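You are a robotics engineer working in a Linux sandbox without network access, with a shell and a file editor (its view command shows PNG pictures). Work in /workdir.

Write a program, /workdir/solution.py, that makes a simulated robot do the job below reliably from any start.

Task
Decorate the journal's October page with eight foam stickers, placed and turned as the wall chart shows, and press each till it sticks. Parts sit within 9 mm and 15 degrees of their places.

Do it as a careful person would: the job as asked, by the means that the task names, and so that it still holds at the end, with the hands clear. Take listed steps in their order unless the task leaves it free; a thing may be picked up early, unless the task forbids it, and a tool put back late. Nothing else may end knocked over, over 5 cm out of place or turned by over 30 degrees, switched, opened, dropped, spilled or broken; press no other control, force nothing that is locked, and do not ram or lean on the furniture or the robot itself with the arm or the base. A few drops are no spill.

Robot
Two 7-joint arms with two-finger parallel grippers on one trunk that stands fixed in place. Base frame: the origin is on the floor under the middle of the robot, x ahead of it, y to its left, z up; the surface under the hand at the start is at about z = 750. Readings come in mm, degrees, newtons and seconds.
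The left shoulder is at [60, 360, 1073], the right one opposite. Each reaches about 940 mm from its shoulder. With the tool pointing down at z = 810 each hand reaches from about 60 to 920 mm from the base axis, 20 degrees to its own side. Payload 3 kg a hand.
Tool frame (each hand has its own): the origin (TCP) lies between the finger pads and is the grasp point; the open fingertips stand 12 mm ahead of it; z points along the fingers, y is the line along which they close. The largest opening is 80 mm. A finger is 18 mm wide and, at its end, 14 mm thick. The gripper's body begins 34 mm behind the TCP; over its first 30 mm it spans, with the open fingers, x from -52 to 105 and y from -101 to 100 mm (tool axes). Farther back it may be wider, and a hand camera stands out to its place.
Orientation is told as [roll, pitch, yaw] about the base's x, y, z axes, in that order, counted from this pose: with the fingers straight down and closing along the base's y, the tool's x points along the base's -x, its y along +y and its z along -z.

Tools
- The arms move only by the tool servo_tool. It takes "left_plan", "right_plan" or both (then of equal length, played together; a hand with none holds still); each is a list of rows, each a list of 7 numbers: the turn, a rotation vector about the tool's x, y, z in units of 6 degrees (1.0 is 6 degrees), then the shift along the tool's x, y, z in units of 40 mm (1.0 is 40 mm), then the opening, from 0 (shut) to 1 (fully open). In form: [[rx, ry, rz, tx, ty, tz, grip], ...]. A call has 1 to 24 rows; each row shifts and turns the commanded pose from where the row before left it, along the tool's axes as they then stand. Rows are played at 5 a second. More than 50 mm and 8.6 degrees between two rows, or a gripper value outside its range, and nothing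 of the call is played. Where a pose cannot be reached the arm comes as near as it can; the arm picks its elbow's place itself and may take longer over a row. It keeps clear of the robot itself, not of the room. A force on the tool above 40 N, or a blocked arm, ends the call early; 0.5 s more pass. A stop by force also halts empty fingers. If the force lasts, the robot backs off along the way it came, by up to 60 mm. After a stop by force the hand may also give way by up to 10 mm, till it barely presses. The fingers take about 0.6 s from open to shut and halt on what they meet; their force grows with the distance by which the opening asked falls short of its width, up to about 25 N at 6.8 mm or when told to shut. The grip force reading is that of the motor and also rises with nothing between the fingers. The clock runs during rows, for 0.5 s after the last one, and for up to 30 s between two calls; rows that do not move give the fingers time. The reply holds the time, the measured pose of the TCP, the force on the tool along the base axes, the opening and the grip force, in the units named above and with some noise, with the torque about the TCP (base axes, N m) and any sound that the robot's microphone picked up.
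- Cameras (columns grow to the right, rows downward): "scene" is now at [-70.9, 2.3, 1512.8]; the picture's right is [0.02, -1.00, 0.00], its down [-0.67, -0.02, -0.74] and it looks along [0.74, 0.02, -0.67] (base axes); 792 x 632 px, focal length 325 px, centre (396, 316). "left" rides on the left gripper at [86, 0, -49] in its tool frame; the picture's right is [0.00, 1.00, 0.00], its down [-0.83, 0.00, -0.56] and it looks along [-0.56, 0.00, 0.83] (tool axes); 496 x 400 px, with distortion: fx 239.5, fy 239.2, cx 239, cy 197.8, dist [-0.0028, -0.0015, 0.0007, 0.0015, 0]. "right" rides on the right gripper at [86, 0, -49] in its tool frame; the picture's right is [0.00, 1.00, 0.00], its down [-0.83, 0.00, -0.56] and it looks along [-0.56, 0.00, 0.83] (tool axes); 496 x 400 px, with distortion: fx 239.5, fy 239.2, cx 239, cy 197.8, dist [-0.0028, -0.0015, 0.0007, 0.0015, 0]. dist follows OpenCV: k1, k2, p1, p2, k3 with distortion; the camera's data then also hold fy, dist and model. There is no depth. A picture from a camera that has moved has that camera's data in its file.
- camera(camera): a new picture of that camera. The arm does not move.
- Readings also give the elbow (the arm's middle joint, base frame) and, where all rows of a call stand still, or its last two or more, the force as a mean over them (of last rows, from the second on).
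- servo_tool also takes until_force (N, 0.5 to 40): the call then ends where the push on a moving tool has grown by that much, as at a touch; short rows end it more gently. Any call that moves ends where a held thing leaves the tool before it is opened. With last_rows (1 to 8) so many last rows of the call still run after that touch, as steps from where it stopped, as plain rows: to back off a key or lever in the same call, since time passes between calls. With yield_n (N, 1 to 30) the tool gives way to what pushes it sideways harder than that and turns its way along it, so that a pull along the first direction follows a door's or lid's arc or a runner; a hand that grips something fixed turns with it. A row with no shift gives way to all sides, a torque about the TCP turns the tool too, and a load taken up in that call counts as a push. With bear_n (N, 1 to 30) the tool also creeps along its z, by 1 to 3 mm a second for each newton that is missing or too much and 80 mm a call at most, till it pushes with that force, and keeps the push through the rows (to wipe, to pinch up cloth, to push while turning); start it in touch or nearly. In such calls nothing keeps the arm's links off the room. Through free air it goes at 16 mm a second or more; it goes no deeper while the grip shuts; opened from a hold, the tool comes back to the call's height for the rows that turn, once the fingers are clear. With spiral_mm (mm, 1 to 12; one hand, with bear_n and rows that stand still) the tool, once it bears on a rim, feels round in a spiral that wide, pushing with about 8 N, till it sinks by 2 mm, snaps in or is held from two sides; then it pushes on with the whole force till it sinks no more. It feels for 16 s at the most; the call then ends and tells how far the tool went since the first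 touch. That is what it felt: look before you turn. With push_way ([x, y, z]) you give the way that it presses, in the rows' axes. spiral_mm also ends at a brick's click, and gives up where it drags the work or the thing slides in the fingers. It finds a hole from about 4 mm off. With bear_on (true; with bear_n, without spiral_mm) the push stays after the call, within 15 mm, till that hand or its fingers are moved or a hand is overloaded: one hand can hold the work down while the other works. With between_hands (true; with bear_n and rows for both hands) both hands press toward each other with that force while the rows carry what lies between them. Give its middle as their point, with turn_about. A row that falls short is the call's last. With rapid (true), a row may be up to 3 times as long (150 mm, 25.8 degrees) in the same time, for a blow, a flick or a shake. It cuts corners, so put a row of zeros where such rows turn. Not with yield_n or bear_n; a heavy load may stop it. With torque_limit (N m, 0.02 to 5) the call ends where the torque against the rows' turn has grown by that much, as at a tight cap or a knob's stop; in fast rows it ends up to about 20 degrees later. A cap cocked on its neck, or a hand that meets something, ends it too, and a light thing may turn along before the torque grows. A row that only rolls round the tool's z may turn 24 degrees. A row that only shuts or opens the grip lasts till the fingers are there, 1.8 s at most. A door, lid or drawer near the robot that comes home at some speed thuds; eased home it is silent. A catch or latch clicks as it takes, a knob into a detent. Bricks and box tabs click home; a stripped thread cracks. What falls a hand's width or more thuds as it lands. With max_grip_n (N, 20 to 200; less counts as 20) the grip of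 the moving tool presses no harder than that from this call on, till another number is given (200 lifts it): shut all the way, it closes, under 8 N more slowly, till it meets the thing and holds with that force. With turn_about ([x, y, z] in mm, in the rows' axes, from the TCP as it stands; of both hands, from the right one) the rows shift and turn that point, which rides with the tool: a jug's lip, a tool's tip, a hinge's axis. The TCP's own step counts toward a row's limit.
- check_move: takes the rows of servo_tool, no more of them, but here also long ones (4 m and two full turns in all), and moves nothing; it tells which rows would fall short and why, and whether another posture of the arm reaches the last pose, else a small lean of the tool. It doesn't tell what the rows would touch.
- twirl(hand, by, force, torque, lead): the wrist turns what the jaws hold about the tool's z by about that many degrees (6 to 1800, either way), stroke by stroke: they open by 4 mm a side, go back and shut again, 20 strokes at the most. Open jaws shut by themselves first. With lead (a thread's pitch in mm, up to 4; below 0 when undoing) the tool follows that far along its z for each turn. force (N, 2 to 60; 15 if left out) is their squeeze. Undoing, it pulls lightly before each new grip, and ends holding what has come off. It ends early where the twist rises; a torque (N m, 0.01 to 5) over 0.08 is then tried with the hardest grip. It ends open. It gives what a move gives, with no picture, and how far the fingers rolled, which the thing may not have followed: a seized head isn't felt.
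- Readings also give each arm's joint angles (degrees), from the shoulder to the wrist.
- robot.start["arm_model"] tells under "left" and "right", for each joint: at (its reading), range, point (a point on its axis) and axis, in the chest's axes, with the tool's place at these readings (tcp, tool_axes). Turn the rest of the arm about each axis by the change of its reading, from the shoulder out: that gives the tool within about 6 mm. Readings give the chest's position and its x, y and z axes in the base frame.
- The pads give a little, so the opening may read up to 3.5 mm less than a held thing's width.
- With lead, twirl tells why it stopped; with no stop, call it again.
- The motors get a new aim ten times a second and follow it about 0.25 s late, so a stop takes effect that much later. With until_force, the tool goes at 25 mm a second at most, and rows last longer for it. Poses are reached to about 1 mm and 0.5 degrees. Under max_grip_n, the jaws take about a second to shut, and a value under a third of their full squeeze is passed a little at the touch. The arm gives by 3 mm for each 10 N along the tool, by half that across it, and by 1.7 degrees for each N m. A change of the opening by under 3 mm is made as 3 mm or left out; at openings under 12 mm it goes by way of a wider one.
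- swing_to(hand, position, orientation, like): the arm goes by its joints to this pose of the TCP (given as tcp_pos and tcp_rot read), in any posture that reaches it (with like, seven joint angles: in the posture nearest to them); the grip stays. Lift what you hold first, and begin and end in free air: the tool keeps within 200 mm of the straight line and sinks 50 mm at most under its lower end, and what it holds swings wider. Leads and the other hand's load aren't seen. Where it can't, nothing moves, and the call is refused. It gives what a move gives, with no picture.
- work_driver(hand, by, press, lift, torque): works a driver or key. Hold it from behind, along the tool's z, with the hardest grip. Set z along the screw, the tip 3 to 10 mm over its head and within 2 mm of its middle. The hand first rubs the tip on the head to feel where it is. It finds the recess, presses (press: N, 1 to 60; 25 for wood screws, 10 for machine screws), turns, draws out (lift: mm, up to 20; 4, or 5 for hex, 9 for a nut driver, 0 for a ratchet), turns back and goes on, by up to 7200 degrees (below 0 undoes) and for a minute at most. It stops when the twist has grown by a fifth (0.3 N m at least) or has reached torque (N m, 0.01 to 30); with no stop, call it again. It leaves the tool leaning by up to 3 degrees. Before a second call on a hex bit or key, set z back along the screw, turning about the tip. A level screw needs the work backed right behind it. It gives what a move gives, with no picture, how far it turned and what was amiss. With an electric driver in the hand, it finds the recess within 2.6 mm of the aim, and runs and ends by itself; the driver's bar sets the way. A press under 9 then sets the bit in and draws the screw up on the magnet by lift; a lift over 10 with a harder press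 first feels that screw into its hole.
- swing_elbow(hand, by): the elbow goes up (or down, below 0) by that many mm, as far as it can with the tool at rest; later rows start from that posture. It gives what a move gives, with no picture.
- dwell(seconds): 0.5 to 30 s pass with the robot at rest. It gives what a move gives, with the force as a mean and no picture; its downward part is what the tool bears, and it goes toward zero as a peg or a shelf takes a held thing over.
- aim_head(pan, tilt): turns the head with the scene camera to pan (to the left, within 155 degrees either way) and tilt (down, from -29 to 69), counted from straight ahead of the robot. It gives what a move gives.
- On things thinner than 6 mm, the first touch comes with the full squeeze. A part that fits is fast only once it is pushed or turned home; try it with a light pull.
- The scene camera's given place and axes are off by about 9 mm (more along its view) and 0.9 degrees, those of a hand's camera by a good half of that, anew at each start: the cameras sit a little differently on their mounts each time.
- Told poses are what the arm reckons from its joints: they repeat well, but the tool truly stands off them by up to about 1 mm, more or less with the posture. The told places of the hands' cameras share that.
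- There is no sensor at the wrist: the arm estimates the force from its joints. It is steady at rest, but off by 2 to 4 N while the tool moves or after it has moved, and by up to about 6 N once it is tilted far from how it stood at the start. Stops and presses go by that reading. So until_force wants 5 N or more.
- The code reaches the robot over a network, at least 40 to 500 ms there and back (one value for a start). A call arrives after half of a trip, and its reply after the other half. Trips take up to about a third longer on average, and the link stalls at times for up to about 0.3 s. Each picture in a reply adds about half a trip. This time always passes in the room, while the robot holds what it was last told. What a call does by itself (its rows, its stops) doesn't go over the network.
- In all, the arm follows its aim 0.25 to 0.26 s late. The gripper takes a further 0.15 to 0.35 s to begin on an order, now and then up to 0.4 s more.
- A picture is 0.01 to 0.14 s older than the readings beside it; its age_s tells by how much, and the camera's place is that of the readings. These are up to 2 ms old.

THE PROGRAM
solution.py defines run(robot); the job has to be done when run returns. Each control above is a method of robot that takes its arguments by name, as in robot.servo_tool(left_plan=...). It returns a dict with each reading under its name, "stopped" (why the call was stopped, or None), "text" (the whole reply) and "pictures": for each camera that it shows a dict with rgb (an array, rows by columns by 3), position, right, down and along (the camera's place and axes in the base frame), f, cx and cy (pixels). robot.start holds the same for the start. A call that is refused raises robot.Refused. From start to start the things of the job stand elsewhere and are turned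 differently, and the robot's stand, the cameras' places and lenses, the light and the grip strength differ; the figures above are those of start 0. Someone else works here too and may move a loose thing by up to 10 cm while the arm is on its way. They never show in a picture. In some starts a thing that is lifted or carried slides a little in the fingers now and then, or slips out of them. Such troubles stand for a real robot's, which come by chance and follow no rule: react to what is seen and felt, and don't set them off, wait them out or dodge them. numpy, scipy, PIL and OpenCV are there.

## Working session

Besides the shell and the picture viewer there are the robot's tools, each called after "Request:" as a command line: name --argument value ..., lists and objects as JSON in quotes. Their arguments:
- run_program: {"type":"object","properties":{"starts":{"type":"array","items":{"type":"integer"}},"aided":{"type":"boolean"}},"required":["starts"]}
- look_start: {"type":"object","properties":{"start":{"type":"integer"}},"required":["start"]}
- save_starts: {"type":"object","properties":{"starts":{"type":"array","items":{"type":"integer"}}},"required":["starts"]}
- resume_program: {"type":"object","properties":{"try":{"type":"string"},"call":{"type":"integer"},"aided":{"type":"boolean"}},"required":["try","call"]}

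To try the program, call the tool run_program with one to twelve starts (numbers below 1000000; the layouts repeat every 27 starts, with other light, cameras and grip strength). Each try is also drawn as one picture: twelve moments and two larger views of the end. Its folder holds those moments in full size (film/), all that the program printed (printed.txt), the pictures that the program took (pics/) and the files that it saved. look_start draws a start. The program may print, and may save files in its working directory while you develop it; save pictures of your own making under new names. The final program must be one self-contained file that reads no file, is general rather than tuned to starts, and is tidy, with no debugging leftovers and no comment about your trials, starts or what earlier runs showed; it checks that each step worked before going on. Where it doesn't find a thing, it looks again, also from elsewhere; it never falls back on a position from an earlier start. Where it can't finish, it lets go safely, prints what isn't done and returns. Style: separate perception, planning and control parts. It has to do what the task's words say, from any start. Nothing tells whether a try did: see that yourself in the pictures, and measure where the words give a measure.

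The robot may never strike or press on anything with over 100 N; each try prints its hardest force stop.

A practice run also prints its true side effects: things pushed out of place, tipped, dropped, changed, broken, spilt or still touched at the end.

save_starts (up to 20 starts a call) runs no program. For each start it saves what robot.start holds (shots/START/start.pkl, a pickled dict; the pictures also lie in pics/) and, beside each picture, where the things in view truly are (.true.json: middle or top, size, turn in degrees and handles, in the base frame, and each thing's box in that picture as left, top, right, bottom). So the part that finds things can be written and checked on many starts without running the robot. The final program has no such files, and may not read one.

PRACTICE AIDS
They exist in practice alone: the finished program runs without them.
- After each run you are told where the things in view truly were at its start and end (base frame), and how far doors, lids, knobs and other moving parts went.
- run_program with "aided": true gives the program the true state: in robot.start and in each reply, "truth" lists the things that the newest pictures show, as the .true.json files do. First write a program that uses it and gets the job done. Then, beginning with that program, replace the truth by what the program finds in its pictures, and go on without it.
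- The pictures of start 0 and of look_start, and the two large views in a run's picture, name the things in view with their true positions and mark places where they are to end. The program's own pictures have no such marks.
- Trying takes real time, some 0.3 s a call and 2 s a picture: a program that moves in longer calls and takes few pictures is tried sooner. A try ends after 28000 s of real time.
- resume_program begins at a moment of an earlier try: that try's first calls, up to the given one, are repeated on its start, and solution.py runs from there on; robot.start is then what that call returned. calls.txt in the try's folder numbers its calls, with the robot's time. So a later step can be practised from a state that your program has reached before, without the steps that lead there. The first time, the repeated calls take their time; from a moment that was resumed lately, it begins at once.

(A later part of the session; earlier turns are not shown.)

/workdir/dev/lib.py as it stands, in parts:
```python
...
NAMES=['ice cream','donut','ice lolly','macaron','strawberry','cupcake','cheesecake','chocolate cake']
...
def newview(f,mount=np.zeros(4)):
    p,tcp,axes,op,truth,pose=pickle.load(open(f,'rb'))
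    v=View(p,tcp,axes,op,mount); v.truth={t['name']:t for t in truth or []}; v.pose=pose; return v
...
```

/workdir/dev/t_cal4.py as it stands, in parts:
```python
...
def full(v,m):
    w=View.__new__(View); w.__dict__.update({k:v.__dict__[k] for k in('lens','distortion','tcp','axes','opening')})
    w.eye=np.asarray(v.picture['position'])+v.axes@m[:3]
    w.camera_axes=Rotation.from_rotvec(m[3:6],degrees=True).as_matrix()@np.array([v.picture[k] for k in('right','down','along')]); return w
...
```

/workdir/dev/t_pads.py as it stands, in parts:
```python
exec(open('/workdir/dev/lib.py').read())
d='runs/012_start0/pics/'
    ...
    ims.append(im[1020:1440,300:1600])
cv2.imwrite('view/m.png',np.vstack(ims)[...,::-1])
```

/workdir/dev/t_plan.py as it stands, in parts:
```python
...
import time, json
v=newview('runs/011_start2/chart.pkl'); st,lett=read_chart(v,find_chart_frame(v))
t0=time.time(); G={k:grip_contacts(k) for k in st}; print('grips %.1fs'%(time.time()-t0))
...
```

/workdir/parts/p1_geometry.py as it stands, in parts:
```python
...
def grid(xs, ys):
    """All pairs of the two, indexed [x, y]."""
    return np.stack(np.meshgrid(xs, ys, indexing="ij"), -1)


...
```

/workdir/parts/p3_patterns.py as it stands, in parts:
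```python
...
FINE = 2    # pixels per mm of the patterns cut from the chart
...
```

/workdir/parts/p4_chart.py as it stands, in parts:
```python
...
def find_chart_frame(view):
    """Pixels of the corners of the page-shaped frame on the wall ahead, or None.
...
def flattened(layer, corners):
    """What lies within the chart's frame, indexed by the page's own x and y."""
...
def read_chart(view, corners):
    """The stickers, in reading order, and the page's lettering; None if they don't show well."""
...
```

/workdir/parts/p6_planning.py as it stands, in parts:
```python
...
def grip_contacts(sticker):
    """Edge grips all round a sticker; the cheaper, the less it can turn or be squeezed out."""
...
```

```bash
cd /workdir; cat runs/013_start5/grips.txt | cut -c1-220; grep -v -e feel_down -e set_down runs/013_start5/log.txt | cut -c1-210 | head -120
```

```text
macaron <x0.2 y-0.1 yaw240 t0 o47.3 w42.4 s0 c1.1> base 1.1 dz 0.3 | open 34.9 sq 0.1  moved [68. -2.] turn 168 tilt 0 | lifted z 0 sq 0.0  moved [67.8 -2.3] turn 168 tilt 0 | laid [-33.6 -58. ] 168
macaron <x1.8 y-2.4 yaw108 t20 o49.0 w44.1 s0 c2.3> base 1.5 dz 0.2 | open 38.4 sq 5.4  moved [-0.1 -1. ] turn 0 tilt 0 | lifted z 12 sq 5.3  moved [ 0.3 -0.7] turn 0 tilt 0 | laid [0.4 0. ] 1
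macaron <x-0.3 y-1.3 yaw252 t-20 o47.5 w42.5 s0 c2.2> base 0.6 dz -0.3 | open 37.1 sq 5.5  moved [ 1.3 -0.4] turn -3 tilt 0 | lifted z 12 sq 5.7  moved [ 0.2 -1. ] turn -3 tilt 0 | laid [0.4 1. ] -3
macaron <x1.3 y2.5 yaw270 t25 o48.5 w43.5 s0 c1.9> base 0.7 dz 0.0 | open 37.8 sq 6.0  moved [0. 0.] turn 0 tilt 0 | lifted z 12 sq 5.9  moved [-0.1 -0.4] turn 0 tilt 1 | laid [-0.6 -0. ] 0
macaron <x1.0 y0.1 yaw0 t-25 o28.5 w23.5 s0 c3.0> base 0.6 dz 0.1 | open 18.9 sq 8.4  moved [-1.  -0.2] turn 0 tilt 2 | lifted z 13 sq 8.1  moved [-1.  -0.1] turn 0 tilt 2 | laid [ 0.4 -0. ] 0
macaron <x-0.3 y-1.1 yaw66 t14 o47.6 w42.6 s0 c1.4> base 1.0 dz 0.2 | open 37.4 sq 5.4  moved [0.8 0.6] turn 1 tilt 0 | lifted z 0 sq 0.0 STOP moved [14.4 -0.2] turn 35 tilt 0 | laid [ -8.7 -10.3] 35
macaron <x-0.0 y0.1 yaw180 t0 o28.5 w23.5 s0 c-0.2> base -0.2 dz 0.1 | open 18.6 sq 9.4  moved [0. 0.] turn 0 tilt 0 | lifted z 12 sq 9.1  moved [ 0.1 -0.1] turn 0 tilt 0 | laid [-1.7 -0.3] 0
macaron <x-2.9 y0.2 yaw354 t20 o29.5 w24.2 s0 c1.8> base 0.9 dz 0.0 | open 19.5 sq 7.2  moved [-0.3 -1. ] turn 0 tilt 1 | lifted z 12 sq 6.9  moved [-0.1 -0.4] turn 0 tilt 1 | laid [0.3 0.7] 0
macaron <x0.5 y1.3 yaw72 t-20 o47.5 w42.5 s0 c2.2> base 0.6 dz 0.0 | open 37.1 sq 5.8  moved [0. 0.] turn 0 tilt 0 | lifted z 11 sq 5.2  moved [0.4 0.4] turn 0 tilt 0 | laid [ 0.3 -0.3] 0
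macaron <x0.1 y-1.0 yaw78 t25 o48.3 w42.9 s0 c2.1> base 0.9 dz 0.0 | open 37.8 sq 4.9  moved [0. 0.] turn 0 tilt 0 | lifted z 11 sq 4.9  moved [0.5 0. ] turn 0 tilt 0 | laid [0.3 0.7] 0
macaron <x-0.5 y-0.0 yaw354 t-25 o30.0 w24.2 s0 c3.4> base 1.0 dz 0.2 | open 19.2 sq 6.5  moved [ 1.  -0.2] turn -4 tilt 1 | lifted z 12 sq 6.2  moved [ 0.6 -0.3] turn -4 tilt 1 | laid [-1.6 -0.3] -4
macaron <x0.9 y0.3 yaw84 t14 o48.5 w43.5 s0 c1.0> base 0.6 dz 0.2 | open 37.8 sq 5.5  moved [-0.2 -1. ] turn 0 tilt 0 | lifted z 11 sq 4.8  moved [-0.4 -0.1] turn 0 tilt 0 | laid [ 0.3 -3.2] 9
macaron <x0.5 y-0.1 yaw78 t0 o48.2 w43.2 s0 c0.5> base 0.5 dz 0.4 | open 37.8 sq 4.7  moved [-1.   0.2] turn 1 tilt 0 | lifted z 12 sq 4.5  moved [-0.7  0.3] turn 1 tilt 0 | laid [ 0.3 -0.1] 1
macaron <x1.4 y0.1 yaw180 t20 o28.5 w23.5 s0 c1.3> base 0.5 dz 0.1 | open 18.6 sq 9.5  moved [ 0. -0.] turn -1 tilt 3 | lifted z 12 sq 8.7  moved [-0.3  0.1] turn -1 tilt 3 | laid [ 0.3 -0.1] 0
   0.0 c0     prepare
  11.3 c5        calibrate left -> None [ 6.9  2.6  0.2 -0.3]
  48.6 c33       calibrate right -> None [-2.3 -1.5  2.4 -0.5]
  72.6 c49       note_page View -> True None (602.0 127.4 757.0 -0.2) []
  85.5 c52     locate ice cream -> (820.5 -169.0 782.0 -10.0) off [393.03 9.77] TRUE (821.0 -170.1 782.0 -10.0) tilt 0 err(hand axes) [-0.5  1.1] 0
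  85.5 c52    transfer ice cream
  85.5 c52      plan [[0.55 right <x-3.7 y-1.5 yaw90 t0 o50.5 w45.5 s0 c0.4>] (556.9 122.6 761.0 -0.2)]
  85.5 c52      pick right ice cream <x-3.7 y-1.5 yaw90 t0 o50.5 w45.5 s0 c0.4>
  93.4 c56         last_look right ice cream [7.00 12.00] -> (819.1 -169.4 782.0 -10.1) TRUE (821.0 -170.1 782.0 -10.0) tilt 0 err(hand axes) [0.4 1.9] -0
 107.3 c65        !! pick Failure a finger came down on something
 107.3 c65      !! transfer Failure a finger came down on something
 107.3 c65    let_go
 118.0 c71     locate macaron -> (814.4 -115.1 782.0 -0.2) off [350.43 0.03] TRUE (816.7 -116.1 782.0 0.0) tilt 0 err(hand axes) [2.1 1.3] -0
 118.0 c71    transfer macaron
 118.0 c71      plan [[-0.06 right <x-1.5 y0.1 yaw180 t8 o28.5 w23.5 s0 c-0.1>] (556.9 122.6 761.0 -0.2)]
 118.0 c71      pick right macaron <x-1.5 y0.1 yaw180 t8 o28.5 w23.5 s0 c-0.1>
 123.9 c74         last_look right macaron [7.00 12.00] -> (815.4 -116.4 782.0 -0.3) TRUE (816.7 -116.1 782.0 0.0) tilt 0 err(hand axes) [1.3 0.3] -0
 136.1 c81         grip 23.50 -> True right pose [ 814.7 -116.2  791.4  179.7    8. ] F [ 0.4 -0.8  0.3] open 18.6 asked 16.5 sq 9.1
 136.1 c81      lay right macaron <x-1.5 y0.1 yaw180 t8 o28.5 w23.5 s0 c-0.1> (-45.0 -5.0 4.0 0.0)
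 146.2 c86         note_page View -> True right (602.8 129.7 757.0 -0.1) [([605.0, 130.0, 753.0], -90.0)]
 148.5 c88         grip_as_held right macaron <x-1.5 y0.1 yaw180 t8 o28.5 w23.5 s0 c-0.1> -> <x-1.5 y0.1 yaw180 t8 o28.5 w23.5 s0 c-0.1> TRUE (558.7 123.9 776.0 0.0) tilt 0 err(hand axes) [ 2.6 -0.5] 180
 165.2 c98     note_page View -> True right (602.9 129.8 757.0 0.0) [([605.0, 130.0, 753.0], -90.0)]
 165.2 c98     locate macaron -> (557.6 124.7 761.0 -0.2) off [0.25 0.17] TRUE (559.7 124.9 761.0 0.0) tilt 0 err(hand axes) [2.1 0.2] -0
 385.7 c218   STOP stopped in row 2 (left hand): the held thing left the tool; the comman left pose [ 558.7  126.8  777.4 -128.3   14. ] F [-0.5  0.1 -0.6] open 35.8 asked 35.6 sq 0.1
 692.7 c394    note_page View -> True left (603.8 127.9 757.0 -0.1) [([605.0, 130.0, 753.0], -90.0)]
 692.7 c394    locate macaron -> (556.1 122.1 761.0 -153.7) off [68.67 153.59] TRUE (558.1 124.7 761.0 -153.0) tilt 0 err(hand axes) [-3.  -1.4] -1
 692.7 c394   transfer macaron
 692.7 c394     plan [[0.06 left <x-1.5 y0.1 yaw0 t-8 o28.5 w23.5 s0 c0.1>] (609.5 78.8 761.0 -0.1)]
 692.7 c394     pick left macaron <x-1.5 y0.1 yaw0 t-8 o28.5 w23.5 s0 c0.1>
 706.2 c399        last_look left macaron [7.00 12.00] -> (560.5 125.4 761.0 -153.9) TRUE (558.1 124.7 761.0 -153.0) tilt 0 err(hand axes) [-2.4  0.4] -1
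 718.2 c406        grip 23.50 -> True left pose [ 561.1  125.3  771.8 -153.8   -8. ] F [ 1.  -1.1  0.8] open 18.6 asked 16.5 sq 8.2
 718.2 c406     lay left macaron <x-1.5 y0.1 yaw0 t-8 o28.5 w23.5 s0 c0.1> (5.7 -49.1 4.0 0.0)
 719.2 c407       STOP stopped in row 3 (left hand): the held thing left the tool; the comman left pose [ 561.2  124.8  780.9 -153.8   -8. ] F [0.2 0.2 1.6] open 16.3 asked 16.5 sq 0.1
 728.7 c410       !! lay Failure it slipped out of the fingers
 728.7 c410     !! transfer Failure it slipped out of the fingers
 728.7 c410   let_go
 743.1 c417    locate ice lolly -> (749.3 -117.7 782.0 19.6) off [306.97 19.69] TRUE (749.3 -118.8 782.0 20.0) tilt 0 err(hand axes) [0. 1.] -0
 743.1 c417   transfer ice lolly
 743.1 c417     plan [[0.13 right <x-1.5 y0.9 yaw120 t0 o32.5 w27.5 s0 c0.1>] (558.8 123.0 761.0 -0.1)]
 743.1 c417     pick right ice lolly <x-1.5 y0.9 yaw120 t0 o32.5 w27.5 s0 c0.1>
 754.4 c422        last_look right ice lolly [7.00 12.00] -> (747.9 -118.5 782.0 19.3) TRUE (749.3 -118.8 782.0 20.0) tilt 0 err(hand axes) [1.2 0.7] -1
 769.1 c430        grip 27.50 -> True right pose [ 746.8 -117.6  791.4  139.4    0. ] F [ 1.5  0.4 -0.2] open 20.2 asked 17.3 sq 13.5
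 769.1 c430     lay right ice lolly <x-1.5 y0.9 yaw120 t0 o32.5 w27.5 s0 c0.1> (-45.0 -5.0 4.0 0.0)
 775.3 c432       STOP stopped in row 20 (right hand): the held thing left the tool; the comm right pose [ 545.8 -107.5  840.1  131.8    0. ] F [ 2.4 -0.3 -0.1] open 17.3 asked 17.3 sq 0.0
 775.3 c432       !! lay Failure the right arm was stopped: stopped in row 20 (right hand): the held thing left the tool; the commanded pose is now the measured one
 775.3 c432     !! transfer Failure the right arm was stopped: stopped in row 20 (right hand): the held thing left the tool; the commanded pose is now the measured one
 775.3 c432   let_go
 778.7 c434   withdraw
 778.7 c434     let_go
```

```bash
cd /workdir; grep -e feel_down -e set_down runs/013_start5/log.txt | cut -c1-170 | awk 'NR<14 || NR>62'; sed -n 56,66p runs/013_start5/calls.txt | tr '\n' ';'; tail -3 runs/013_start5/log.txt
```

```text
 104.6 c63         feel_down [ 815.2 -170.2  790.    79.9    0. ] -> 793.20 right pose [ 816.1 -170.2  793.2   80.     0.2] F [ 1.2 -0.3  0.5] open 49.9 asked 50.5 sq 0.1
 107.3 c65         set_down [ 815.2 -170.2  790.    79.9    0. ] -> 3.20 right pose [ 815.4 -169.9  793.7   80.    -0.3] F [ 1.1 -0.1 -0.3] open 49.9 asked 50.5 sq 0.1
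 131.0 c78         feel_down [ 813.9 -116.3  791.1  179.7    8. ] -> None right pose [ 813.6 -116.2  790.3  179.8    8. ] F [-0.3 -1.5  3.9] open 28.8 asked 28.5 sq 0.1
 133.5 c80         set_down [ 813.9 -116.3  791.1  179.7    8. ] -> 0.00 right pose [ 814.9 -115.9  791.3  179.7    8. ] F [ 0.9 -0.7  0.3] open 28.8 asked 28.5 sq 0.1
 153.0 c90         feel_down [556.3 124.9 770.1 179.9   8. ] -> 770.40 right pose [556.1 125.  770.4 179.8   7.9] F [-0.1  0.6  0.7] open 18.6 asked 16.5 sq 9.1
 155.5 c92         set_down [556.3 124.9 770.1 179.9   8. ] -> 0.26 right pose [556.1 125.  771.3 180.3   8. ] F [-0.2  0.5 -0.4] open 18.6 asked 16.5 sq 8.9
 194.7 c111    feel_down [ 559.9  124.8  769.  -120.     0. ] -> 769.30 left pose [ 559.6  124.9  769.3 -120.1   -0.5] F [-0.2 -0.6  0. ] open 47.0 asked 47.3 sq 0.1
 197.3 c113    set_down [ 559.9  124.8  769.  -120.     0. ] -> 0.30 left pose [ 560.4  124.8  770.2 -119.6    0.2] F [ 0.1  0.1 -0.2] open 47.0 asked 47.3 sq 0.0
 224.8 c129    feel_down [523.   69.5 771.4 -84.   20. ] -> 771.60 left pose [524.2  68.8 771.6 -84.1  20. ] F [-0.9 -0.3 -0.1] open 49.9 asked 49.0 sq 0.1
 227.4 c131    set_down [523.   69.5 771.4 -84.   20. ] -> 0.25 left pose [522.8  69.  772.6 -84.1  19.9] F [-0.4  1.5 -0.8] open 49.9 asked 49.0 sq 0.0
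 239.5 c137    feel_down [556.6 127.6 771.4 -84.   20. ] -> 771.60 left pose [556.7 127.3 771.6 -83.9  20.2] F [-1.5 -0.7 -0.6] open 38.4 asked 37.1 sq 5.1
 242.0 c139    set_down [556.6 127.6 771.4 -84.   20. ] -> 0.25 left pose [556.8 127.  772.7 -84.2  19.9] F [-0.6  0.8 -0.6] open 38.4 asked 37.1 sq 4.9
 266.5 c152    feel_down [558.9 126.1 771.4  61.  -20. ] -> 771.10 left pose [558.8 125.3 771.1  61.  -20.2] F [-1.4 -0.8 -1.4] open 46.4 asked 47.5 sq 0.0
56 93.5 s camera;57 95.0 s servo_tool;58 96.3 s servo_tool;59 97.6 s servo_tool;60 98.9 s servo_tool;61 100.8 s servo_tool;62 102.5 s servo_tool;63 104.6 s servo_tool;64 105.9 s servo_tool;65 107.3 s servo_tool;66 109.6 s servo_tool; 775.3 c432   let_go
 778.7 c434   withdraw
 778.7 c434     let_go
```

View /workdir/runs/013_start5/film.png

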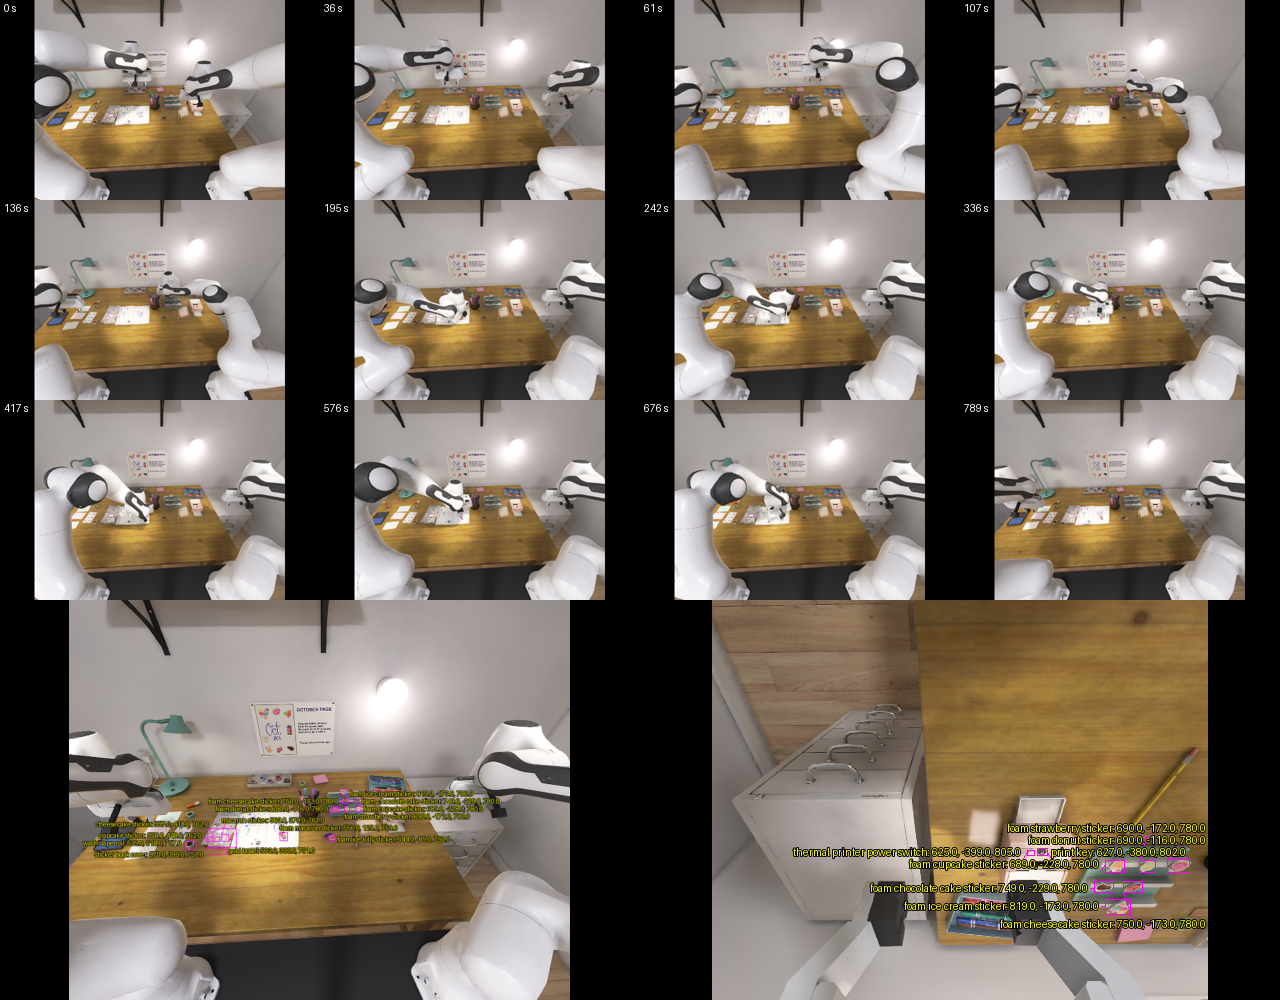

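```bash
cd /workdir; python3 -c "import mujoco" 2>&1 | tail -1; python3 -c "import matplotlib; print(matplotlib.__version__)" 2>&1 | tail -1; cat > dev/t_out.py <<'E'
exec(open('/workdir/dev/lib.py').read())
v=newview('runs/011_start2/chart.pkl'); c=find_chart_frame(v); st,lett=read_chart(v,c)
flat=flattened(v.rgb,c); tiles=[]
for k,n in zip(st,NAMES):
    S=7; sp=(np.arange(380)-190)/S
    src=(k.pattern.middle+FINE*grid(-sp,-sp))[...,::-1].astype(np.float32)
    im=cv2.convertScaleAbs(cv2.remap(flat,src,None,cv2.INTER_CUBIC),alpha=1.7)
    cv2.polylines(im,[np.int32(190-k.outline[:,::-1]*S)],True,(0,0,255),1)
    G=grip_contacts(k); g=G[G.tilt==0]
    bar=np.full((130,380,3),255,np.uint8)
    for x in range(0,181,30): cv2.line(bar,(10+2*x,0),(10+2*x,130),(220,220,220)); cv2.putText(bar,str(x),(2*x,128),0,.35,(0,0,0))
    for y in (0,1,2): cv2.line(bar,(0,100-30*y),(380,100-30*y),(220,220,220))
    cv2.polylines(bar,[np.int32(np.c_[10+2*g.yaw[:31],100-30*g.cost[:31]])],False,(255,0,0),1)
    cv2.polylines(bar,[np.int32(np.c_[10+2*g.yaw[:31],100-4*(g.width[:31]-g.width.min())])],False,(0,150,0),1)
    cv2.putText(im,n,(3,14),0,.5,(0,0,0)); tiles.append(np.vstack([im,bar]))
cv2.imwrite('view/m.png',np.vstack([np.hstack(tiles[:4]),np.hstack(tiles[4:])])[...,::-1])
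E
python3 dev/t_out.py
```

```text
ModuleNotFoundError: No module named 'matplotlib'
```

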